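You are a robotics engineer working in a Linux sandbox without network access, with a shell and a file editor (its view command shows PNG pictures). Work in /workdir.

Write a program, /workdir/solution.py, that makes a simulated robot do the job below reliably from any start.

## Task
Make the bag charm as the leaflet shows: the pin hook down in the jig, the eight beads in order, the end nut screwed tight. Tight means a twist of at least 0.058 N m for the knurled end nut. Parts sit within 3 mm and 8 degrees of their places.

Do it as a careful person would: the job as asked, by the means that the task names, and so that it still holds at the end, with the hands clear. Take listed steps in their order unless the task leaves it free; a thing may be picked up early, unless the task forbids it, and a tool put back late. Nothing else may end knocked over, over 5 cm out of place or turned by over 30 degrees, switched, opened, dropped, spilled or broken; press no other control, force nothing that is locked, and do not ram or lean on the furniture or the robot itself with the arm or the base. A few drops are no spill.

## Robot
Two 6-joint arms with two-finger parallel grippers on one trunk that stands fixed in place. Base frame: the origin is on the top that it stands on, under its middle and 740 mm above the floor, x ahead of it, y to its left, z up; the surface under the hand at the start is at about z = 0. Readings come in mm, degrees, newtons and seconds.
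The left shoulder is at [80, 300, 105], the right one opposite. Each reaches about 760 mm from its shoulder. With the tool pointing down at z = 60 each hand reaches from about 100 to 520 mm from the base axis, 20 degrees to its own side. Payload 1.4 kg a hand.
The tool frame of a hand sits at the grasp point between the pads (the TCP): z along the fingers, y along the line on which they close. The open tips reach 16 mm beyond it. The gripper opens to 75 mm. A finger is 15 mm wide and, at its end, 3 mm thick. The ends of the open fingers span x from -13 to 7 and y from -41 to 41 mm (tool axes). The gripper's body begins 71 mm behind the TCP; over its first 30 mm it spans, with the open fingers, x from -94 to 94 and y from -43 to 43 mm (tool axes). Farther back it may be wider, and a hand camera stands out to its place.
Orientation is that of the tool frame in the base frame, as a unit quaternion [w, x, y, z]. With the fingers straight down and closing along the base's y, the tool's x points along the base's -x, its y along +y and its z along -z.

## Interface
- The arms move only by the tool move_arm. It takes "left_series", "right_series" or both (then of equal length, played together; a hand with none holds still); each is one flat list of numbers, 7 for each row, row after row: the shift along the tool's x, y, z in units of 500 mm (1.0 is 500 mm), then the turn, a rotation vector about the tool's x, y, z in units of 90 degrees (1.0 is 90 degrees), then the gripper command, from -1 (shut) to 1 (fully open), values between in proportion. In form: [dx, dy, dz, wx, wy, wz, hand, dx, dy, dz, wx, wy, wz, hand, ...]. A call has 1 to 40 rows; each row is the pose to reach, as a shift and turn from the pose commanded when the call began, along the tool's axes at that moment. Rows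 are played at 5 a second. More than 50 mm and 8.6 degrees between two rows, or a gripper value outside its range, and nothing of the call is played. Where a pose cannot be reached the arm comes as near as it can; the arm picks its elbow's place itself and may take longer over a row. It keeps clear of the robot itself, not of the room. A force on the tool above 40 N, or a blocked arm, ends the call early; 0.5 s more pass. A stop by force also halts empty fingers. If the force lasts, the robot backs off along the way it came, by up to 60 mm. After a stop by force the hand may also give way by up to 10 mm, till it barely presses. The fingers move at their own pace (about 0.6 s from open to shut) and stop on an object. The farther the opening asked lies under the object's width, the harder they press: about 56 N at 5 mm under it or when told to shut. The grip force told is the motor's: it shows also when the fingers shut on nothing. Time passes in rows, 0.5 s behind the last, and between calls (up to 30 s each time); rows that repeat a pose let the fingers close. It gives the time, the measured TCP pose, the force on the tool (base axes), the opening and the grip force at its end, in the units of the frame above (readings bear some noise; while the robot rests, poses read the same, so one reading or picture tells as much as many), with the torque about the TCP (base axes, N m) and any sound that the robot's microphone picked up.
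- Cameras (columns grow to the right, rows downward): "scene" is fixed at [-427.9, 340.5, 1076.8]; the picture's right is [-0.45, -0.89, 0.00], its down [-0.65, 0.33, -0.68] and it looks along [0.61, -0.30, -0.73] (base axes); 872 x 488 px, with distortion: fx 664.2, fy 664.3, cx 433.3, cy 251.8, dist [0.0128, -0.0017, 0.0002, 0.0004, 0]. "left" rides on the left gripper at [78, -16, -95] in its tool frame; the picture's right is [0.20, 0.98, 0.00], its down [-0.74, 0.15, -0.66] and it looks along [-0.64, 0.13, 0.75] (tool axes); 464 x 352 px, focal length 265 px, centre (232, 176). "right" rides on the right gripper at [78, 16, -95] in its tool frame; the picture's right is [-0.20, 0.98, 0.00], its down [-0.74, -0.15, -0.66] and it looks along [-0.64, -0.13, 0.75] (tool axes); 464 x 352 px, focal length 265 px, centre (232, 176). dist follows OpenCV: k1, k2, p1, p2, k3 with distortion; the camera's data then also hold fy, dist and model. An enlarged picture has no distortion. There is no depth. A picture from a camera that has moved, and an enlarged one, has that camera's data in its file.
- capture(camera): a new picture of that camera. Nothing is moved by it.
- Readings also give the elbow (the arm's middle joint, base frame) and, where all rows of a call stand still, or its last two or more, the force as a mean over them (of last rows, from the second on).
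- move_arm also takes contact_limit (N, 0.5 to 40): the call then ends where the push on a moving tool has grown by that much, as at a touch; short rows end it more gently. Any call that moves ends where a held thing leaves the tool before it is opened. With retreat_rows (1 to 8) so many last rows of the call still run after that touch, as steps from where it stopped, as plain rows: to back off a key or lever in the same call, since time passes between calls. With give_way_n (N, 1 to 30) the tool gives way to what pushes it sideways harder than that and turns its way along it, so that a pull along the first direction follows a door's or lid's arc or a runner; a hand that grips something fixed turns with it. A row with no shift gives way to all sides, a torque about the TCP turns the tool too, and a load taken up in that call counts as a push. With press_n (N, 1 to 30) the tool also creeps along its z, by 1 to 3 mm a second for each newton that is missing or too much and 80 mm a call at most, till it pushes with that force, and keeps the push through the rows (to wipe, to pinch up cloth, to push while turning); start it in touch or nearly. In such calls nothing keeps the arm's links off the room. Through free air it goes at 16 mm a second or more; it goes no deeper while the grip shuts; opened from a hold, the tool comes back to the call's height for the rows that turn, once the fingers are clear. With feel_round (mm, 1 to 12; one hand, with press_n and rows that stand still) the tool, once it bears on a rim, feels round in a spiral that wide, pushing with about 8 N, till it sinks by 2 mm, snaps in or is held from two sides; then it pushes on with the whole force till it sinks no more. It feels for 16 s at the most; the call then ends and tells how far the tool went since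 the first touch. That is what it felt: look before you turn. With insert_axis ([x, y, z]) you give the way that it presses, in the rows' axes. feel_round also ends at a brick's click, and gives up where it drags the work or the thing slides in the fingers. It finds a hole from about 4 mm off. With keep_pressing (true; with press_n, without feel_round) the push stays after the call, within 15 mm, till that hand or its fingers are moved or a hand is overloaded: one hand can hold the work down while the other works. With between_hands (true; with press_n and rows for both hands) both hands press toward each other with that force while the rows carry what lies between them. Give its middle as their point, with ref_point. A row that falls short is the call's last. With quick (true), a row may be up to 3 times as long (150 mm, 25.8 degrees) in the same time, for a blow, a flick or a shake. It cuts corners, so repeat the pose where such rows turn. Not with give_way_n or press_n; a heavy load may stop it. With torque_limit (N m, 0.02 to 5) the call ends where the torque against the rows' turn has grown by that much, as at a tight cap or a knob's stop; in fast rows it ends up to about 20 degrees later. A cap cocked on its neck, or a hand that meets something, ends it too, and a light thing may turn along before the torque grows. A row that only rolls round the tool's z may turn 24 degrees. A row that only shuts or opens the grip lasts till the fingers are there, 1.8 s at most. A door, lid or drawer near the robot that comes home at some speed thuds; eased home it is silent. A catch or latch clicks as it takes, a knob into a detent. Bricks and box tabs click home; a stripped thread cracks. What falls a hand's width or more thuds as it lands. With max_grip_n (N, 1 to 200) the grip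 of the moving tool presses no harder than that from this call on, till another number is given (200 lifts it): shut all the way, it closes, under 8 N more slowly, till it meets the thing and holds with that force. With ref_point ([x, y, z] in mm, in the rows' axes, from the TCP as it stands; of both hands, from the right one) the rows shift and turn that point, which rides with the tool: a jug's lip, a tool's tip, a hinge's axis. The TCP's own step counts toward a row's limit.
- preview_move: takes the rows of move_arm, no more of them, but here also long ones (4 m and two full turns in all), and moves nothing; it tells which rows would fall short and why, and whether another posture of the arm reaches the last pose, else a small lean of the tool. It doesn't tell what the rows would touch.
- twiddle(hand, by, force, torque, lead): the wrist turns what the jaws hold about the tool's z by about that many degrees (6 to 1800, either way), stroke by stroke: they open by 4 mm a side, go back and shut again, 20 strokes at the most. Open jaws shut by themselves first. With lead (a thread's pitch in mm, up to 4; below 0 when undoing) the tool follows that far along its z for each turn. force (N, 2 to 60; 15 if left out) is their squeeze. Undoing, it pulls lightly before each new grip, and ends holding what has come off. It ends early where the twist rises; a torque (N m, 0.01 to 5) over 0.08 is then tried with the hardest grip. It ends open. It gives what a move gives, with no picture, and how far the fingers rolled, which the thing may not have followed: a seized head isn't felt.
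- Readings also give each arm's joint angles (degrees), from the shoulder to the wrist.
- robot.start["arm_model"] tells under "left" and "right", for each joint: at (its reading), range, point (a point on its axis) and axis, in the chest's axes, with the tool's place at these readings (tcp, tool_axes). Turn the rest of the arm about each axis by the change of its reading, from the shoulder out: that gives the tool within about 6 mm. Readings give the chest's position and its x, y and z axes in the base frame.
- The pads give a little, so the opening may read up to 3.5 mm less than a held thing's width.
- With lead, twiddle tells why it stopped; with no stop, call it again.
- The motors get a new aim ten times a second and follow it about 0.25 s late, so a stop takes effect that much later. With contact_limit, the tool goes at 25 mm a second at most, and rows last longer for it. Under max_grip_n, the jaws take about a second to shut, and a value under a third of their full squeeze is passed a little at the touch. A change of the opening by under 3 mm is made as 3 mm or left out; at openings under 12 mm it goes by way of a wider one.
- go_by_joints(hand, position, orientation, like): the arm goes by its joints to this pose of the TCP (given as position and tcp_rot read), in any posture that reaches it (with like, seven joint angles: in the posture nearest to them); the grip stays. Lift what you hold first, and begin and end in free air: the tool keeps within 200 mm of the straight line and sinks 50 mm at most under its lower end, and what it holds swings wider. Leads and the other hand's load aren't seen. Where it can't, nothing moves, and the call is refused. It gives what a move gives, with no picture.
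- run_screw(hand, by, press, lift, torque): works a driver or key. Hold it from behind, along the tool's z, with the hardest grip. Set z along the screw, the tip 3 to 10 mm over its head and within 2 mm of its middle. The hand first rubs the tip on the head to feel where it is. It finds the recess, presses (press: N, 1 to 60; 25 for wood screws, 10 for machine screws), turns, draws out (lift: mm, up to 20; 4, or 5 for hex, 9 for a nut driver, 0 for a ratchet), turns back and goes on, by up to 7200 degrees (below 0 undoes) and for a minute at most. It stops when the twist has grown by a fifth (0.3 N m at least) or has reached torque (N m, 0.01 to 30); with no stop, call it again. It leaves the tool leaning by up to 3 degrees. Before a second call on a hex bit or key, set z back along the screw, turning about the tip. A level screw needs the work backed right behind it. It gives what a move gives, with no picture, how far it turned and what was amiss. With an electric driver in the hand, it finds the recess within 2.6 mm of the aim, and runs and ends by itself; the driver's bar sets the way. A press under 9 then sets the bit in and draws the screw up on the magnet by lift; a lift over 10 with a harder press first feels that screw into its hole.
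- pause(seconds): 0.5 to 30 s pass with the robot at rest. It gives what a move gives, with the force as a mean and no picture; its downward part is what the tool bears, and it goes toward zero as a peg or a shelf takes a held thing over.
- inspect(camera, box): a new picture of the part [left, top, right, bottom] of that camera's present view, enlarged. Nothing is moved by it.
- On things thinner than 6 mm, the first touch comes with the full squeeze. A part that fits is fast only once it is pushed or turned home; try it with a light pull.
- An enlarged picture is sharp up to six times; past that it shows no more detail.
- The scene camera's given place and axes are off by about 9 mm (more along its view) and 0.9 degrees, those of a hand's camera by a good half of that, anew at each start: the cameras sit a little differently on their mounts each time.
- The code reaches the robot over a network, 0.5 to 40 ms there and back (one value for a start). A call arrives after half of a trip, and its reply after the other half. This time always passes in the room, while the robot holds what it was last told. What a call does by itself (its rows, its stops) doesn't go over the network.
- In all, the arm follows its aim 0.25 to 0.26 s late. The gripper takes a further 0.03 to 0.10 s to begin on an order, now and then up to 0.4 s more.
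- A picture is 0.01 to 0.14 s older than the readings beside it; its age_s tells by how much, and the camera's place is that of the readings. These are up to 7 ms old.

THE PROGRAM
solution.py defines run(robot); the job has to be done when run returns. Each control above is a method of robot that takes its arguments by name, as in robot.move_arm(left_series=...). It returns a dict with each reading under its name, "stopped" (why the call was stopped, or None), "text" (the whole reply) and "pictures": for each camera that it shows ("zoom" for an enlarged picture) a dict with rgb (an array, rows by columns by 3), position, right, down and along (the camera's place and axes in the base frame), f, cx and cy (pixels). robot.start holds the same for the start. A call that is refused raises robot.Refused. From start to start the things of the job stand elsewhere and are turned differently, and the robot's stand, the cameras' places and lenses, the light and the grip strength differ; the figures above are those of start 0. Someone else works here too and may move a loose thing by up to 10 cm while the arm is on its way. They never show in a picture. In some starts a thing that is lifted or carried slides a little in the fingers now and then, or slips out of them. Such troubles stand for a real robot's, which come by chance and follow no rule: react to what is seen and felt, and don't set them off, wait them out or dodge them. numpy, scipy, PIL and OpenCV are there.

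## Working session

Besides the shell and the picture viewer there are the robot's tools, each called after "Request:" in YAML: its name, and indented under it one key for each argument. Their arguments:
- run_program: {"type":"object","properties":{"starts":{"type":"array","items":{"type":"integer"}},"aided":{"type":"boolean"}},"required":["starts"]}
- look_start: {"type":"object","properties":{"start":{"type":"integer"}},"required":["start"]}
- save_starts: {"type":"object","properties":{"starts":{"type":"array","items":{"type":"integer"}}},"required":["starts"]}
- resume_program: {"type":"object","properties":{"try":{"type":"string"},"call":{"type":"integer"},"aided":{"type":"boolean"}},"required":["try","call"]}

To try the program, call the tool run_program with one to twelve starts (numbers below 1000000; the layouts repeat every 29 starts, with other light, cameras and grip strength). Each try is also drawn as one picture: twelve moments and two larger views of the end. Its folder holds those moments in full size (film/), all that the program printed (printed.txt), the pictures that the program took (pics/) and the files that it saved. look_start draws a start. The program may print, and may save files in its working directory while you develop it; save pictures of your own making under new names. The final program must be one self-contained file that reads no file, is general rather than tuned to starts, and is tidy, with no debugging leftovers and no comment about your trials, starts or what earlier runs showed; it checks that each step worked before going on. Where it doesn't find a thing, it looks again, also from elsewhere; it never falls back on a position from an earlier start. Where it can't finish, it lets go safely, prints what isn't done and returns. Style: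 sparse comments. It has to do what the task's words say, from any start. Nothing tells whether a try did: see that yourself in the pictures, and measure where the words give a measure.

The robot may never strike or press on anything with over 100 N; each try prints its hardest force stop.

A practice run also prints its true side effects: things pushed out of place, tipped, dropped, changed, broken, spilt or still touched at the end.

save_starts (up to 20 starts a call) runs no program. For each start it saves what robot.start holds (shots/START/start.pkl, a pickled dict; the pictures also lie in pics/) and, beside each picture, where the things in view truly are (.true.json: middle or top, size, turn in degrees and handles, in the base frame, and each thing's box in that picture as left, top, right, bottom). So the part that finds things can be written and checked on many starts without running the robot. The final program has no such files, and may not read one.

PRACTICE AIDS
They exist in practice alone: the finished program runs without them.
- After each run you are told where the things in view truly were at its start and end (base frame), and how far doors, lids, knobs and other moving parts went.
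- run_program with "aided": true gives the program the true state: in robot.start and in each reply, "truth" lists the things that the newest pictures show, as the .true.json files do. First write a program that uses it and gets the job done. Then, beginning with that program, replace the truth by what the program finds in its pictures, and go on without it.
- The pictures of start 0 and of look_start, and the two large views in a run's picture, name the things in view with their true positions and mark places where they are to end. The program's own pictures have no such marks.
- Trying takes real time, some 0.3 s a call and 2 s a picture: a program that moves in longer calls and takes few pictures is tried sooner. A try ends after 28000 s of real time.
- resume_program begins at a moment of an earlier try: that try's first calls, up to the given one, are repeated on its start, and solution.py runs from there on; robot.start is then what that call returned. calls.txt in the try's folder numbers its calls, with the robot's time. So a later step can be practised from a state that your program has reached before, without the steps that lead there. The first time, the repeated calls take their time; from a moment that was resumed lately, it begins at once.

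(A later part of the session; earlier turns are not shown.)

```bash
cd /workdir && cat src/scene.py src/survey.py
```

```text
# --------------------------------------------------------------- the bench

class Part:
    def __init__(self, kind, pose):
        self.kind, (self.p, self.R) = kind, pose
        self.placed = False

    @property
    def pose(self):
        return self.p, self.R

    def spheres(self):
        return np.array([[0, 0, 0, 0.6 * max(self.kind.width, self.kind.height)]])

    def distance(self, points):
        x, y, z = np.moveaxis((points - self.p) @ self.R, -1, 0)
        half = self.kind.width / 2
        if self.kind.square:
            return to_box(np.stack([x, y, z], -1), 0, 0.0, half)
        d = np.stack([np.hypot(x, y) - half + 2, np.abs(z) - self.kind.height / 2 + 2], -1)
        return norm(np.maximum(d, 0)) + np.minimum(d.max(-1), 0) - 2


class Pin(Part):
    def __init__(self, pose):
        super().__init__(PIN, pose)

    def spheres(self):
        return np.array([(0, 0, z, 9) for z in np.arange(-19, PIN_TIP, 16)])

    def at(self, z):
        return self.p + z * self.R[:, 2]

    def distance(self, points):
        hook = to_box((points - self.p) @ self.R, -12.5 * UP, 0.0, np.array([7.5, 6, 15.5]))
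        return np.minimum(hook, to_rod(points, self.p, self.at(PIN_TIP), 1.5))


def to_fixture(points, pose, boxes):
    """Distance to boxes (x, y, half length, half width, height) that stand on the table."""
    local = (points - pose[0]) @ pose[1]
    return np.min([to_box(local, np.array([x, y, 0]), 0.0, np.array(half)) for x, y, *half in boxes], 0)


BOARD_BOXES = [(0, 0, 85, 60, 10)] + [(x, y, 1.5, 1.5, 16) for x in (-55, 0, 55) for y in (-30, 30)]
CLUTTER_TOP = 85.0
JIG_BOXES = [(0, 0, 40, 25, JIG_TOP), (0, 0, 62, 13, 3), (-51, 0, 5, 5, 6), (51, 0, 5, 5, 6)]
REST_BOXES = [(0, 0, 65, 20, 6), (-50, 0, 5, 20, 25), (50, 0, 5, 20, 25)]


class Bench:
    """The cameras, the arms and what is known of the things on the table."""

    def __init__(self, robot):
        self.robot = robot
        self.arms = {side: Arm(robot, side) for side in SIDE}
        self.scene = FixedCamera(robot.start["pictures"]["scene"])
        self.cameras = [self.scene] + list(self.arms.values())
        self.tables = {}
        for camera in self.cameras:
            self.note_table(camera, robot.start["pictures"][camera.side]["rgb"])
        self.leaflet, self.leaflet_doubt = None, 70.0
        self.boards, self.jig, self.rest, self.clutter = [], None, None, None
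        self.pin, self.parts, self.views = None, [], []

    def other(self, arm):
        return self.arms["left" if arm.side == "right" else "right"]

    def add(self, part):
        if part.kind is PIN:
            self.pin = part
        else:
            self.parts.append(part)

    def remove(self, part):
        self.pin = None if part is self.pin else self.pin
        self.parts = [other for other in self.parts if other is not part]

    def note_table(self, camera, rgb):
        colour = table_colour(rgb)
        if colour is not None:
            self.tables.setdefault(camera.side, []).append(colour)

    def make_view(self, camera, picture):
        seen = self.tables.get(camera.side) or sum(self.tables.values(), [])
        view = View(camera, picture, np.median(seen, 0))
        view.hands = [(arm, view.joints if arm is camera else arm.joints, arm.opening) for arm in self.arms.values()]
        view.update()
        return view

    def capture(self, camera):
        picture = self.robot.capture(camera=camera.side)["pictures"][camera.side]
        self.note_table(camera, picture["rgb"])
        return self.make_view(camera, picture)

    def zoom(self, camera, uv, factor):
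        size = np.array(self.robot.start["pictures"][camera.side]["rgb"].shape[1::-1])
        half = size / (2 * np.clip(factor, 1, 6))
        uv = np.clip(uv, half, size - half)
        box = np.r_[uv - half, uv + half].round(2).tolist()
        return self.make_view(camera, self.robot.inspect(camera=camera.side, box=box)["pictures"]["zoom"])

    def close_up(self, camera, place, radius):
        """An enlarged picture of what lies within radius of a place."""
        picture = self.robot.start["pictures"][camera.side]
        eye, axes = camera.camera_pose(camera.joints)
        v = (place - eye) @ axes
        uv = v[:2] / v[2] * picture["f"] + [picture["cx"], picture["cy"]]
        return self.zoom(camera, uv, len(picture["rgb"]) / 2 / (radius * picture["f"] * norm(v) / v[2] ** 2))

    def hidden(self, view):
        """The pixels in which the robot or the leaflet may show."""
        mask = paint_hull(view, leaflet_points(*self.leaflet, self.leaflet_doubt / 2))
        for arm, q, opening in view.hands:
            mask |= paint_spheres(view, *arm.spheres(q, opening))
        for a, b, radius in POSTS:
            mask |= paint_spheres(view, np.linspace(a, b, int(norm(b - a) / 25) + 2), np.full(99, radius))
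        if view.camera is self.scene:
            dark = cv2.blur(view.rgb[..., 0], (5, 5)) < 0.6 * np.exp(view.table[0])
            size = int(view.f / 35)
            mask |= cv2.dilate(cv2.erode(dark.astype(np.uint8), np.ones((size, size))), np.ones((2 * size,) * 2)) > 0
        return mask

    def fixtures(self):
        found = [(board, BOARD_BOXES) for board in self.boards] + [(self.jig, JIG_BOXES), (self.rest, REST_BOXES)]
        return [(pose, boxes) for pose, boxes in found if pose is not None]

    def ground(self, p):
        """The level of what lies under a point."""
        under = [boxes[0][4] for pose, boxes in self.fixtures() if to_fixture(p * [1, 1, 0], pose, boxes[:1]) < 0]
        return max(under, default=0.0)

    def distance(self, points, without=()):
        """From points to the nearest thing that is not an arm."""
        foot, yaw = self.leaflet
        slide = spin(2, yaw) @ X * self.leaflet_doubt
        d = [to_leaflet(points, foot + s * slide, yaw) - self.leaflet_doubt / 4 for s in (-1, 1)]
        d = np.min(d + [to_feet(points), points[..., 2] - (CLUTTER_TOP if self.clutter is None else 0)], 0)
        low = points[..., 2] < 90
        for pose, boxes in self.fixtures():
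            if not any(pose is thing for thing in without):
                near = low & (norm(points - pose[0]) < 190)
                d[near] = np.minimum(d[near], to_fixture(points[near], pose, boxes))
        if self.clutter is not None and not any(self.clutter is thing for thing in without):
            d = np.minimum(d, np.hypot(Mosaic.at(self.clutter, points), np.maximum(points[..., 2] - CLUTTER_TOP, 0)))
        for thing in self.parts + [self.pin]:
            if thing is not None and not any(thing is other for other in without):
                near = norm(points - thing.p) < (260 if thing is self.pin else 90)
                d[near] = np.minimum(d[near], thing.distance(points[near]))
        return d

    def clearance(self, arm, q, opening=None, without=()):
        """The least gap between the arm and anything else: as it is, or empty at the given opening."""
        if opening is None:
            hand = np.r_[hand_spheres(arm.side, max(arm.opening, arm.grip)), arm.load]
        else:
            hand = hand_spheres(arm.side, opening)
        centres, radii = arm_spheres(*arm.links(q), hand)
        room = (self.distance(centres[..., :-3, :], without) - 1.15 * radii[:-3]).min(-1)
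        bulky = (radii > 8) | (np.arange(len(radii)) % 5 == 0)
        on_hand = np.flatnonzero(bulky[:len(hand)])
        own = norm(centres[..., on_hand, None, :] - centres[..., None, -3:, :]) - radii[-3:] - radii[on_hand, None]
        room = np.minimum(room, own.min((-1, -2)) + 10)
        if not any(self.other(arm) is thing for thing in without):
            room = np.minimum(room, (self.to_arm(self.other(arm), centres[..., bulky, :]) - radii[bulky]).min(-1) - 15)
        return room

    def to_arm(self, arm, points, q=None):
        centres, radii = arm.spheres(arm.joints if q is None else q, arm.opening)
        bulky = (radii > 5) | (np.arange(len(radii)) % 5 == 0)
        return (norm(points[..., None, :] - centres[bulky]) - radii[bulky]).min(-1)

    def sight(self, eyes, target, arms, without=(), skip=5.0):
        """How clear the lines from eyes to the target are: the least gap beside them, per distance from it."""
        steps = skip + np.array([0, 3, 7, 12, 20, 30, 45, 60, 80, 100, 125, 150, 180, 220, 270, 330, 400, 480])
        steps = np.minimum(steps, norm(eyes - target)[..., None] - 40)
        points = target + unit(eyes - target)[..., None, :] * steps[..., None]
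        gaps = np.min([self.distance(points, without)] + [self.to_arm(arm, points) for arm in arms], 0)
        return (gaps / np.minimum(steps, 60)).min(-1)

    def make_room(self, arm, q, margin):
        centres, radii = arm.spheres(q, arm.opening)
        if (self.to_arm(self.other(arm), centres) - radii).min() < margin + 15:
            self.park(self.other(arm), q)

    def travel(self, arm, q, margin=22.0, **options):
        """Takes the arm to these joint angles; the other arm gives way if it has to."""
        self.make_room(arm, q, margin)
        try:
            path = find_path(arm.joints, q, lambda qs: self.clearance(arm, qs), margin)
        except Trouble:
            self.park(self.other(arm), q)
            path = find_path(arm.joints, q, lambda qs: self.clearance(arm, qs), margin / 2)
        arm.follow(path[1:], **options)

    def polar_pose(self, arm, inward, radius, height, swing, tilt):
        """Joints for a pose given about the shoulder (degrees), drawn in until it is clear; or None."""
        direction = -SIDE[arm.side] * inward * DEG
        radii = np.arange(radius, 130, -20.0)
        points = shoulder(arm.side) * [1, 1, 0] + radii[:, None] * (spin(2, direction) @ X) + height * UP
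        q, room = arm.reach(points, orient(direction - SIDE[arm.side] * swing * DEG, tilt * DEG))
        good = np.flatnonzero((room > 4) & (self.clearance(arm, q) > 18))
        return q[good[0]] if len(good) else None

    def park(self, arm, others_goal=None):
        """Folds the arm beside its foot, clear of where the other arm is to go."""
        other = self.other(arm)
        for inward in (-60, -80, -30, 0, 30, 60, -110, 90):
            q = self.polar_pose(arm, inward, 190, 190, 0, 15)
            if q is None:
                continue
            centres, radii = arm.spheres(q, arm.opening)
            if others_goal is None or (self.to_arm(other, centres, others_goal) - radii).min() > 45:
                return arm.follow(find_path(arm.joints, q, lambda qs: self.clearance(arm, qs), 22)[1:])

    def look(self, arm, target, merit, ranges=(190, 240, 300, 370), without=(), skip=5.0):
        """Points the arm's camera at the target from the clear place whose direction has most merit."""
        heading, tilt, far = grid(np.arange(0, 360, 10) * DEG, np.arange(-20, 75, 10) * DEG, ranges)
        R = orient(heading, tilt)
        place, axes = arm.camera_in_tool()
        way = R @ unit(axes @ [0, -0.15, 1])
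        eye = target - far[:, None] * way
        q, room = arm.reach(eye - R @ place, R)
        keep = (room > 6) & ((eye - R @ place)[:, 2] > 60)
        keep[keep] = self.clearance(arm, q[keep], 75) > 22
        if not keep.any():
            raise Trouble("no place to look from")
        q, eye, far, way = q[keep], eye[keep], far[keep], way[keep]
        clear = np.minimum(self.sight(eye, target, [self.other(arm)], without, skip), 0.15)
        score = merit(-way) + 8 * clear - far / 700 - 0.15 * np.abs(q - arm.joints).max(1)
        best = q[score.argmax()]
        if np.abs(best - arm.joints).max() > 4 * DEG or arm.grip < 70:
            self.travel(arm, best, grip=75)


# -------------------------------------------------------------- the survey

# inward turn, radius, height, swing and tilt of the poses that each arm looks from
SURVEY = [(-25, 200, 190, 0, 12), (15, 200, 190, 0, 12), (55, 200, 190, 0, 12), (95, 200, 190, 10, 15),
          (85, 300, 160, -55, 15), (65, 340, 180, 45, 22), (50, 400, 200, -10, 28), (25, 300, 130, 55, 25),
          (5, 380, 170, -10, 20), (-5, 330, 130, 75, 10)]
OUTSKIRTS = [(130, 200, 190, 0, 20), (100, 330, 190, 20, 25), (30, 470, 170, 0, 35), (0, 470, 170, 0, 35),
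             (-30, 370, 190, 0, 25), (-70, 230, 190, 0, 15), (-120, 200, 190, 0, 15)]


def scene_tiles(bench):
    return [bench.zoom(bench.scene, uv, 2.7) for uv in itertools.product((145, 436, 727), (81, 244, 407))]


def look_round(bench, poses):
    """Yields the view from each of these poses of each arm."""
    for arm in bench.arms.values():
        for pose in poses:
            q = bench.polar_pose(arm, *pose)
            if q is not None:
                bench.travel(arm, q, grip=75)
                yield bench.capture(arm)
        bench.park(arm)


def gather_views(bench):
    """Wide views, close-ups of beads and fingertip sightings from all three cameras."""
    for arm in bench.arms.values():
        bench.park(arm)
    wide, close, tips = scene_tiles(bench), [], []
    for number, view in enumerate(look_round(bench, SURVEY)):
        arm = view.camera
        wide.append(view)
        spots = [uv for _, uv, _ in colour_blobs(view, bench.hidden(view))]
        close += [bench.zoom(arm, uv, 6) for uv in spots if norm(view.on_level(uv, 10) - view.eye) < 480]
        for sign in (-1, 1) if number % 3 == 1 else ():
            p, R = arm.pose
            tips.append(fingertip(bench.close_up(arm, p + R @ [4, sign * 39, 12], 20), sign))
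    return wide, close, [tip for tip in tips if tip]


def upright_poses(kind, p):
    return [(p, spin(2, yaw * DEG)) for yaw in (range(0, 90, 10) if kind.square else [0])]


def calibrate(bench, wide, close, tips):
    """Calibrates the arms and cameras on the beads, and gives those."""
    blobs = [(view, name, uv) for view in wide for name, uv, _ in colour_blobs(view, bench.hidden(view))]
    beads = calibrate_roughly(bench.cameras, blobs, tips)
    for reach in (6, 2):
        sightings = []
        for view in close + [view for view in wide if view.camera is bench.scene]:
            view.update()
            for kind, mark in beads:
                p = mark.state[:3]
                if view.inside(view.project(p), 12 * view.f / view.depth(p)):
                    fit = search(view, kind.shape, upright_poses(kind, p), reach, [6, 6, 6, 0.01, 0.01, 1], count=2)
                    if fit and fit.score > 0.38:
                        sightings.append(Sighting(view, mark, view.project(fit.p), 0.5))
            view.fields.clear()
        for kind, mark in beads:
            mark.level, mark.doubt = rest_level(kind, mark.state[2] - 2), 0.5
        if len(sightings) < 12:
            raise Trouble("too few beads are in view to calibrate on")
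        adjust(bench.cameras, sightings, tips)
    for view in wide + close:
        view.update()
    return [Part(kind, mark.pose) for kind, mark in beads if any(s.mark is mark for s in sightings)]


def fit_fixture(views, masks, shape, pose):
    def shows(view, mask):
        uv = view.project(pose[0] + 15 * UP)
        return view.inside(uv, 20) and not mask[int(uv[1]), int(uv[0])] and 50 < view.depth(pose[0]) < 2 * view.f

    views = [view for view, mask in zip(views, masks) if shows(view, mask)]
    return Fit(views, shape, Fit(views, shape, pose, LYING_FLAT, reach=7).pose, LYING_FLAT, reach=2.5)


def woodiness(mosaic):
    colours = mosaic.colours
    return np.clip(-4 * (colours[..., 1] + colours[..., 2]), 0, 1) * is_tint(colours, "wood", 0.3) * (colours[..., 0] > -0.2)


def clutter_map(bench, mosaic):
    """Distances to the large unknown things: where no view shows bare table."""
    flat = mosaic.places * [1, 1, 0]
    known = [to_fixture(flat, *fixture) for fixture in bench.fixtures()] + [to_feet(flat) - 10]
    unknown = (mosaic.seen & ~mosaic.bare & (np.min(known, 0) > 8)).astype(np.uint8)
    large = cv2.morphologyEx(unknown, cv2.MORPH_OPEN, cv2.getStructuringElement(cv2.MORPH_ELLIPSE, (13, 13)))
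    return np.maximum(cv2.distanceTransform(1 - large, cv2.DIST_L2, 5) * mosaic.CELL - 10, 0)


def find_fixtures(bench, views):
    """Finds the leaflet, the boards, the jig, the pin's rest and the clutter."""
    for _ in range(2):
        bench.leaflet = find_leaflet(views[:9] + views[9::2], bench.leaflet)[0]
    bench.leaflet_doubt = 15.0
    masks = [bench.hidden(view) for view in views]
    low, high = Mosaic(views, masks, 9), Mosaic(views, masks, JIG_TOP)

    def best(found, shape):
        fits = [fit_fixture(views, masks, shape, pose) for _, pose in found]
        return sorted([fit for fit in fits if fit.score > 0.2], key=lambda fit: -fit.score)

    jigs = best(high.rectangles(woodiness(high), JIG_HALF, 3), JIG)
    if not jigs:
        raise Trouble("the jig was not found")
    bench.jig = jigs[0].pose
    grey = is_tint(low.colours, "grey", 0.17) & (low.colours[..., 0] > 0)
    bench.boards = [fit.pose for fit in best(low.rectangles(grey, BOARD_HALF, 3), BOARD)[:2]]
    wood = woodiness(low) * (to_fixture(low.places, bench.jig, JIG_BOXES) > 12)
    bench.rest = next((fit.pose for fit in best(low.rectangles(wood, REST_HALF, 2), REST)), None)
    bench.clutter = clutter_map(bench, low)
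    for view in views:
        view.fields.clear()


def survey(bench):
    bench.leaflet = find_leaflet([bench.make_view(bench.scene, bench.robot.start["pictures"]["scene"])])[0]
    wide, close, tips = gather_views(bench)
    bench.parts = calibrate(bench, wide, close, tips)
    bench.views = wide
    find_fixtures(bench, wide)
```

```bash
cd /workdir && cat src/find.py src/plan.py
```

```text
# ---------------------------------------------------------- finding things

def resting_poses(kind, p):
    if kind.square:
        return upright_poses(kind, p)
    slants = [(0, 0)] + [(tilt, yaw) for tilt, step in ((25, 60), (50, 36), (70, 30)) for yaw in range(0, 360, step)]
    return [(p, spin(2, yaw * DEG) @ spin(1, tilt * DEG)) for tilt, yaw in slants + [(90, y) for y in range(0, 180, 15)]]


def lowest(kind, pose):
    return pose[0][2] + (kind.shape.points @ pose[1][2]).min()


def levelled(kind, R):
    """The axes, set exactly upright or lying where they nearly are."""
    z = R[:, 2]
    if kind.square:
        z = R[:, np.abs(R[2]).argmax()]
    flat = min((np.sign(z[2]) * UP, unit(z * [1, 1, 0])), key=lambda way: -way @ z)
    return turn(np.cross(z, flat)) @ R if flat @ z > np.cos(6 * DEG) else R


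def settle(bench, view, kind, pose):
    """Slides a pose along the line of sight until the part rests on what lies under it."""
    p, R = pose[0], levelled(kind, pose[1])
    ray = unit(p - view.eye)
    options = {level: p + ray * (level - lowest(kind, (p, R))) / ray[2] for level in (0, REST_TOP, BOARD_TOP, JIG_TOP)}
    level = min(options, key=lambda z: norm(options[z] - p) + 40 * (bench.ground(options[z]) != z))
    return options[level], R


def has_colour(view, kind, pose):
    """Whether what shows inside the part's outline is coloured like it."""
    p, R = pose
    rim = trace(outline(p + kind.shape.points @ R.T, view.eye), 2.0)[0]
    points = np.concatenate([p + share * (rim - p) for share in (0.25, 0.5, 0.7, 0.85)])
    points = points[view.inside(view.project(points)) & ~view.covered(points)]
    if len(points) < 10:
        return False
    colours = sample(view.colours(), view.project(points))
    if kind.name == "nut":
        return all(bead_coloured(colours, name).mean() < 0.25 for name in ("teal", "purple", "orange", "pink", "green", "gold"))
    if kind.name == "white":
        return (is_tint(colours, "grey", 0.25) & (colours[:, 0] > 0)).mean() > 0.35
    return bead_coloured(colours, kind.name).mean() > (0.1 if kind.name == "gold" else 0.25)


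def is_shown(view, kind, fit):
    least = {"nut": 0.36, "white": 0.4, "gold": 0.33}.get(kind.name, 0.25)
    return fit is not None and fit.score > least and fit.shown > 0.5 and has_colour(view, kind, fit.pose)


def recognise(bench, view, kind, place, reach):
    """The pose of a resting part near a place, or None."""
    grain = max(0.5, 1.2 * view.depth(place) / view.f)
    poses = resting_poses(kind, place)
    matches = match(view, kind.shape, poses[:1], reach, grain) + match(view, kind.shape, poses[1:], reach, grain, 5)
    fits = [Fit([view], kind.shape, pose, [6, 6, 6, 0.25, 0.25, 0.25], reach=2.4 * grain) for _, pose in matches]
    fits = [fit for fit in fits if is_shown(view, kind, fit) and -12 < lowest(kind, fit.pose) - bench.ground(fit.p) < 14]
    if not fits:
        return None
    return settle(bench, view, kind, max(fits, key=lambda fit: fit.evidence + 5 * (abs(fit.R[2, 2]) > 0.99)).pose)


def hole_contrast(view, part, direction):
    """How much the middle of a part's face differs from the rest of that face."""
    face, axes = part.p + direction * part.kind.height / 2, axes_along(direction)
    colours = view.colours()
    core, rest = (sample(colours, view.project(face + np.concatenate([ring(r, 0, 16) for r in radii]) @ axes.T))
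                  for radii in ((0.6, 1.3, 2.0), (4.0, 5.0)))
    return float(np.percentile(norm(core - np.median(rest, 0)), 70) - np.median(norm(rest - np.median(rest, 0))))


def nearest_arm(bench, place):
    arms = [arm for arm in bench.arms.values() if not len(arm.load)]
    return min(arms, key=lambda arm: abs(norm(place[:2] - shoulder(arm.side)[:2]) - 300))


def find_hole(bench, part, view):
    """Turns the nut's or the cube's axes so that the hole opens at its lower end."""
    x, y, z = part.R.T
    faces = sorted([x, y, z, -x, -y, -z] if part.kind.square else [z, -z], key=lambda face: -face[2])
    for _ in range(4):
        for face in list(faces):
            centre = part.p + face * part.kind.height / 2
            if (face @ unit(view.eye - centre) > 0.3 and bench.sight(view.eye, centre, [], [part], 3.0) > 0.15
                    and not view.covered(centre[None])[0]):
                holed = hole_contrast(view, part, face) > 0.2
                faces = [face] if holed else [f for f in faces if f @ face < 0.5 and (f @ face > -0.5 or not part.kind.square)]
                if all(abs(f @ faces[0]) > 0.5 for f in faces) and len(faces) < (3 if part.kind.square else 2):
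                    across = min((x, y, z), key=lambda axis: abs(axis @ faces[0]))
                    part.R = np.c_[across, np.cross(-faces[0], across), -faces[0]]
                    return
        arm = nearest_arm(bench, part.p)
        open_faces = [f for f in faces if f[2] > -0.5]
        face = max(open_faces or faces, key=lambda f: bench.sight(part.p + 200 * unit(f + UP), part.p + 8 * f, [], [part], 3.0))
        bench.look(arm, part.p + 8 * face, lambda way: 2 * np.minimum(way @ face, 0.7), without=[part], skip=3.0)
        view = bench.close_up(arm, part.p, 22)
        fit = search(view, part.kind.shape, [part.pose], 8, [4, 4, 4, 0.03, 0.03, 0.03])
        if fit:
            view.slide(part.p - fit.p)
    raise Trouble(f"the hole of the {part.kind.name} part was not seen")


def slanting(tried):
    """The merit of looking down at half a right angle, from another side than before."""
    return lambda way: -2 * np.abs(way[:, 2] - 0.7) - sum(np.maximum(way @ other - 0.6, 0) * 3 for other in tried)


def examine(bench, part):
    """Looks at a resting part from near and corrects its pose; tells whether it is there."""
    arm, tried = nearest_arm(bench, part.p), []
    for _ in range(2):
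        bench.look(arm, part.p, slanting(tried), without=[part])
        view = bench.close_up(arm, part.p, 28)
        tried.append(unit(view.eye - part.p))
        pose = recognise(bench, view, part.kind, part.p, 12)
        if pose:
            part.p, part.R = pose
            if part.kind.square or part.kind.name == "nut":
                find_hole(bench, part, view)
            return True
    return False


def candidates(bench, kind, views, near):
    """Places where the views show something that may be this part and is not yet accounted for."""
    masks = [bench.hidden(view) for view in views]
    blobs = np.reshape([view.on_level(uv, 12) for view, mask in zip(views, masks)
                        for name, uv, _ in colour_blobs(view, mask) if name == kind.name], (-1, 3))
    blobs = [np.median(blobs[members], 0) for members in clusters(blobs, 15, 6)] if len(blobs) else []
    spots = list(Mosaic(views, masks, 13).spots(120))
    x, y = grid([-64, -21, 21, 64], [-40, 0, 40])
    cells = [place for p, R in bench.boards for place in p + np.c_[x, y, 0 * x + 19] @ R.T]
    things, fresh = [part.p for part in bench.parts], []
    for place in blobs + spots + cells:
        above = place[None] * [1, 1, 0] + 20 * UP
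        if (all(norm(place[:2] - p[:2]) > 15 for p in things) and min(norm(place - shoulder(side)) for side in SIDE) < 740
                and bench.distance(above, bench.parts + bench.boards)[0] > 2):
            things.append(place)
            fresh.append(place)
    if near is not None:
        fresh.sort(key=lambda place: norm(place[:2] - near[:2]) > 130)
    return fresh[:12] + [place for place in fresh[12:] if bench.ground(place) == BOARD_TOP or kind.name == "nut"][:30]


def hunt(bench, kind, views, near, moves):
    """Checks the candidates in close-ups, first from the scene camera, then from up to moves places of an arm."""
    places = candidates(bench, kind, views, near)
    for move in range(moves + 1):
        if not places:
            break
        camera = nearest_arm(bench, places[0]) if move else bench.scene
        if move:
            try:
                bench.look(camera, places[0], slanting([]), (240, 300, 370), skip=15.0)
            except Trouble:
                places.pop(0)
                continue
        whole = bench.zoom(camera, (0, 0), 1)
        hidden, checked = bench.hidden(whole), [0]
        for number, place in enumerate(places):
            uv = whole.project(place)
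            if whole.inside(uv, 25) and not hidden[int(uv[1]), int(uv[0])] and (not move or norm(place - whole.eye) < 400):
                checked.append(number)
                pose = recognise(bench, bench.close_up(camera, place, 40), kind, place, 24)
                if pose and all(norm(pose[0] - part.p) > 12 for part in bench.parts):
                    bench.parts.append(Part(kind, pose))
                    return bench.parts[-1]
        places = [place for number, place in enumerate(places) if not move or number not in checked]
    return None


def fresh_views(bench, near):
    """Yields ever wider sets of views: around the place where a thing was lost, then of the whole table."""
    if near is None:
        yield bench.views
    else:
        arm, views = nearest_arm(bench, near), []
        for _ in range(3):
            bench.look(arm, near, slanting([unit(view.eye - near) for view in views]), (300, 370), skip=30.0)
            views.append(bench.capture(arm))
        yield views
    for poses in (OUTSKIRTS, SURVEY + OUTSKIRTS):
        views = list(look_round(bench, poses))
        yield views + scene_tiles(bench)


def find_part(bench, kind, near=None):
    for views in fresh_views(bench, near):
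        part = hunt(bench, kind, views, near, 5)
        if part:
            return part
    raise Trouble(f"a {kind.name} part was not found")


def lay_pin(bench, view, pose):
    """The pose of a pin that shows like this and rests on its rest or on the ground."""
    p, R = pose
    uv = view.project(np.array([p, p + PIN_TIP * R[:, 2]]))
    ends = view.on_level(uv, PIN_RESTING)
    if bench.rest is None or to_fixture(ends.mean(0) * [1, 1, 0], bench.rest, REST_BOXES[:1]) > 0:
        ends = np.array([view.on_level(at, bench.ground(view.on_level(at, 10)) + r) for at, r in zip(uv, (6, 1.3))])
    return ends[0], turn(np.cross(R[:, 2], unit(ends[1] - ends[0]))) @ R


def lying_pin(middle, way, roll=0.0):
    return middle - 60 * way, np.c_[UP, np.cross(way, UP), way] @ spin(2, roll)


def examine_pin(bench, middle, way):
    """Looks for the pin about a place, along a direction either way; notes its pose and tells whether it is there."""
    arm, tried = nearest_arm(bench, middle), []
    for _ in range(2):
        bench.look(arm, middle, lambda ways: slanting(tried)(ways) - np.abs(ways @ way), (240, 300), [bench.pin], 12.0)
        whole = bench.close_up(arm, middle, 120)
        tried.append(unit(whole.eye - middle))
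        poses = [lying_pin(middle, spin(2, yaw * DEG) @ way * sense, roll)
                 for yaw in np.arange(-6, 7, 1.5) for sense in (-1, 1) for roll in (0, np.pi / 2)]
        fit = search(whole, PIN.shape, poses, 40, [6, 6, 6, 0.05, 0.05, 0.05], grain=0.7, count=5)
        if fit is None:
            continue
        p, R = lay_pin(bench, whole, fit.pose)
        near = bench.close_up(arm, p - 5 * R[:, 2], 32)
        poses = [(p, R @ spin(2, roll * DEG)) for roll in range(0, 180, 15)]
        fit = search(near, PIN.shape, poses, 12, [3, 3, 3, 0.3, 0.005, 0.005], R[:, [2, 0, 1]])
        if fit and Fit([near], HOOK, fit.pose, [0.5] * 3 + [0.02] * 3).score > 0.3:
            bench.pin = Pin(lay_pin(bench, whole, Fit([near, whole], PIN.shape, fit.pose, [2] * 3 + [0.1] * 3).pose))
            return True
    return False


def find_pin(bench):
    if bench.pin is not None and examine_pin(bench, bench.pin.at(60), unit(bench.pin.R[:, 2] * [1, 1, 0])):
        return
    if bench.rest is not None and examine_pin(bench, bench.rest[0] + PIN_RESTING * UP, bench.rest[1][:, 0]):
        return
    raise Trouble("the pin was not found")


# ---------------------------------------------------------------- planning

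LIFT, RETREAT = 50.0, 40.0


class Grasp:
    """How an arm holds a part: the part's place and axes in the tool's axes."""

    def __init__(self, arm, part, p, R, width, opening):
        self.arm, self.part, self.p, self.R = arm, part, p, R
        self.width, self.opening = width, opening

    def tool(self, p, R):
        """The tool's pose that gives the part this pose."""
        R = R @ self.R.T
        return p - R @ self.p, R

    def held(self):
        p, R = self.arm.pose
        return p + R @ self.p, R @ self.R

    def note(self, p, R):
        """Takes this as the part's present pose."""
        place, axes = self.arm.pose
        self.p, self.R = (p - place) @ axes, axes.T @ R
        spheres = self.part.spheres()
        self.arm.load = np.c_[self.p + spheres[:, :3] @ self.R.T, spheres[:, 3]]

    def bring(self, p, R, **options):
        return self.arm.go(*self.tool(p, R), **options)


def ways_to_take(part, by_ends):
    """Tool axes in the part's axes, the point on its axis to grip and the width there."""
    kind, tilts = part.kind, np.arange(-180, 180, 5) * DEG
    if kind is PIN:
        around, tilt, station = grid(np.arange(0, 360, 10) * DEG, tilts, [36.0, 50, 65, 80, 95])
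        return orient(around, tilt), station, np.full(len(tilt), kind.width)
    around, tilt = grid(np.arange(0, 360, 90 if kind.square else 10) * DEG, tilts)
    axes, widths = orient(around, tilt), np.full(len(tilt), kind.width)
    if by_ends:
        axes = np.concatenate([axes] + [spin(0, s * np.pi / 2) @ orient(0.0, tilts) for s in (-1, 1)])
        widths = np.r_[widths, np.full(2 * len(tilts), kind.height)]
    return axes, np.zeros(len(axes)), widths


def grasps(bench, arm, part, by_ends, without):
    """The ways in which the arm can take the part where it lies, with their merits."""
    axes, station, width = ways_to_take(part, by_ends)
    way, depth = grid(np.flatnonzero((part.R @ axes)[:, 2, 2] < -0.67), [9.0, 11, 12.5, 14, 14.8])
    R = part.R @ axes[way]
    point = np.c_[np.interp(depth, [9, 15], [-1.5, 1.5]), 0 * depth, depth]
    hold = point - station[way, None] * axes[way, 2]
    p = part.p - np.einsum("nij,nj->ni", R, hold)
    q, room = arm.reach(np.array([p, p - 15 * R[..., 2], p - LIFT * R[..., 2], p + 15 * UP, p + LIFT * UP]), R)
    room, gap, play = room.min(0), np.zeros(len(p)), np.zeros(len(p))
    without = [part, bench.other(arm), *without]
    deepest = np.full(len(axes), np.inf)
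    for size, deep in itertools.product(np.unique(width), np.unique(depth)):
        test = np.flatnonzero((room > 4) & (width[way] == size) & (depth == deep) & (deepest[way] > deep - 2.2))
        for slack in (5.0, 9.0, 16.0):
            found = bench.clearance(arm, q[0, test], size + slack + 3, without)
            test, found = test[found > 1], found[found > 1]
            clear = bench.clearance(arm, q[1:, test], size + slack + 3, without).min(0) > 2
            test = test[clear]
            gap[test], play[test] = found[clear], slack
        deepest[way[test]] = np.minimum(deepest[way[test]], deep)
    merit = (0.2 * np.minimum(gap, 4) + 0.08 * play + 0.03 * np.minimum(room, 25) - 0.25 * np.maximum(depth - 10, 0)
             - 0.01 * station[way] - 2 * np.abs(R[:, 2, 1]))
    return [(merit[i], Grasp(arm, part, hold[i], axes[way[i]].T, width[way[i]], width[way[i]] + play[i]))
            for i in np.flatnonzero(play > 0)]


def placing(bench, grasp, axes, places, need, merit=0.0):
    """The best of these axes for taking the part down through the places, the first `need` at least.

    Gives its merit, the axes, the first place and the last clear one; or None.
    """
    arm = grasp.arm
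    places = np.broadcast_to(places, (len(axes),) + np.shape(places)[-2:])
    p, R = grasp.tool(places, axes[:, None])
    q, room = arm.reach(p, R)
    room = np.minimum.accumulate(np.minimum(room, arm.reach(p[:, -1:] - RETREAT * R[..., 2], R)[1] + 3), 1)
    merit = merit + 0.03 * np.minimum(room[:, need - 1], 25)
    rows = np.flatnonzero((room[:, need - 1] > 5) & (merit > -5))
    rows = rows[np.argsort(-merit[rows])[:24]]
    gap = np.minimum.accumulate(bench.clearance(arm, q[rows], grasp.width + 10, [grasp.part, bench.other(arm)]), 1)
    count = np.sum((gap > 1.5) & (room[rows] > 5), 1)
    options = [(merit[i] + 0.005 * norm(places[i, n - 1] - places[i, 0]) + 0.1 * min(clear, 5),
                axes[i], places[i, 0], places[i, n - 1]) for i, n, clear in zip(rows, count, gap[:, need - 1]) if n >= need]
    return max(options, key=lambda option: option[0], default=None)


def plan(bench, part, goal, by_ends=False, without=()):
    """The best grasp from which goal(grasp) finds a placing, or None."""
    best = {}
    for arm in bench.arms.values():
        for merit, grasp in grasps(bench, arm, part, by_ends, without):
            pose = np.r_[grasp.R[:, 2], grasp.R[:, 0] if part.kind is PIN else [], grasp.p @ grasp.R[:, 2] // 15]
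            key = arm, tuple(np.round(pose if part.kind is PIN else pose[:3], 2))
            if key not in best or merit > best[key][0]:
                best[key] = merit, grasp
    options = [(merit + found[0], grasp) for merit, grasp in best.values() for found in [goal(grasp)] if found]
    return max(options, key=lambda option: option[0], default=(0, None))[1]


def into_jig(bench):
    centre, R = bench.jig
    places = centre + (JIG_TOP + np.array([[50], [35], [15], [0]])) * UP
    return lambda grasp: placing(bench, grasp, R @ spin(2, [0, np.pi]), places, 4)


def onto_pin(bench, kind, seat):
    """The goal of a bead or the nut whose middle is to come to this height on the pin."""
    yaws = np.arange(0, 360, 90 if kind.square else 10) * DEG
    axes = bench.jig[1] @ spin(2, yaws)
    if kind.name != "nut":
        axes = np.r_[axes, axes @ spin(0, np.pi)]
    heights = np.arange(seat, PIN_TIP + kind.height / 2 + 32, 6.0)[::-1]
    need = np.sum(heights > PIN_TIP - kind.height / 2 - 10)
    places = bench.pin.p + heights[:, None] * bench.pin.R[:, 2]

    def goal(grasp):
        slant = np.abs(grasp.R[0, 2] * np.sign(grasp.R[2, 2]) - 0.45)
        return placing(bench, grasp, axes, places, need, -1.5 * slant)
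    return goal


def free_spot(bench, arm, part):
    inward, radius = grid(np.arange(-40, 100, 5) * DEG, np.arange(220, 400, 20.0))
    spots = shoulder(arm.side) * [1, 1, 0] + radius[:, None] * (spin(2, -SIDE[arm.side] * inward) @ X)
    radii = np.arange(0, 130 if part.kind is PIN else 80, 12)
    heights = bench.distance(spots[:, None, None] + np.array([ring(r, 24, 24) for r in radii]), [part]).min(2)
    return spots[np.argmax(np.cumprod(heights > 22, 1).sum(1) - norm(spots - bench.jig[0]) / 200)]


def onto_table(bench, part):
    """The goal of a part that is put down in a free place, upright or pointing away from the arm."""
    spots = {arm: free_spot(bench, arm, part) for arm in bench.arms.values()}
    heading, tilt = grid(np.arange(0, 360, 15) * DEG, np.arange(-30, 36, 5) * DEG)
    kind, is_pin = part.kind, part.kind is PIN

    def goal(grasp):
        axes = orient(heading, tilt) @ grasp.R
        axis = axes[..., 2]
        slant = np.arccos(np.clip(axis[:, 2], -1, 1)) / DEG
        outward = unit(axis[:, :2]) @ unit(spots[grasp.arm] - shoulder(grasp.arm.side))[:2]
        if kind.name not in ("nut", "pin"):
            slant, outward = np.minimum(slant, 180 - slant), np.abs(outward)
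        merit = np.select([slant < 16, np.abs(slant - 90) < (3 if is_pin else 31), slant > 170],
                          [4 - slant / 10, 2 * outward - np.abs(slant - 90) / 20, -3.0], -9.0)
        low = np.full(len(axes), 7.5) if is_pin else -(axes[:, 2] @ kind.shape.points.T).min(1)
        places = spots[grasp.arm] - 60 * is_pin * axis[:, None] + (low[:, None] + [LIFT, 20, 1.5])[..., None] * UP
        return placing(bench, grasp, axes, places, 3, merit)
    return goal
```

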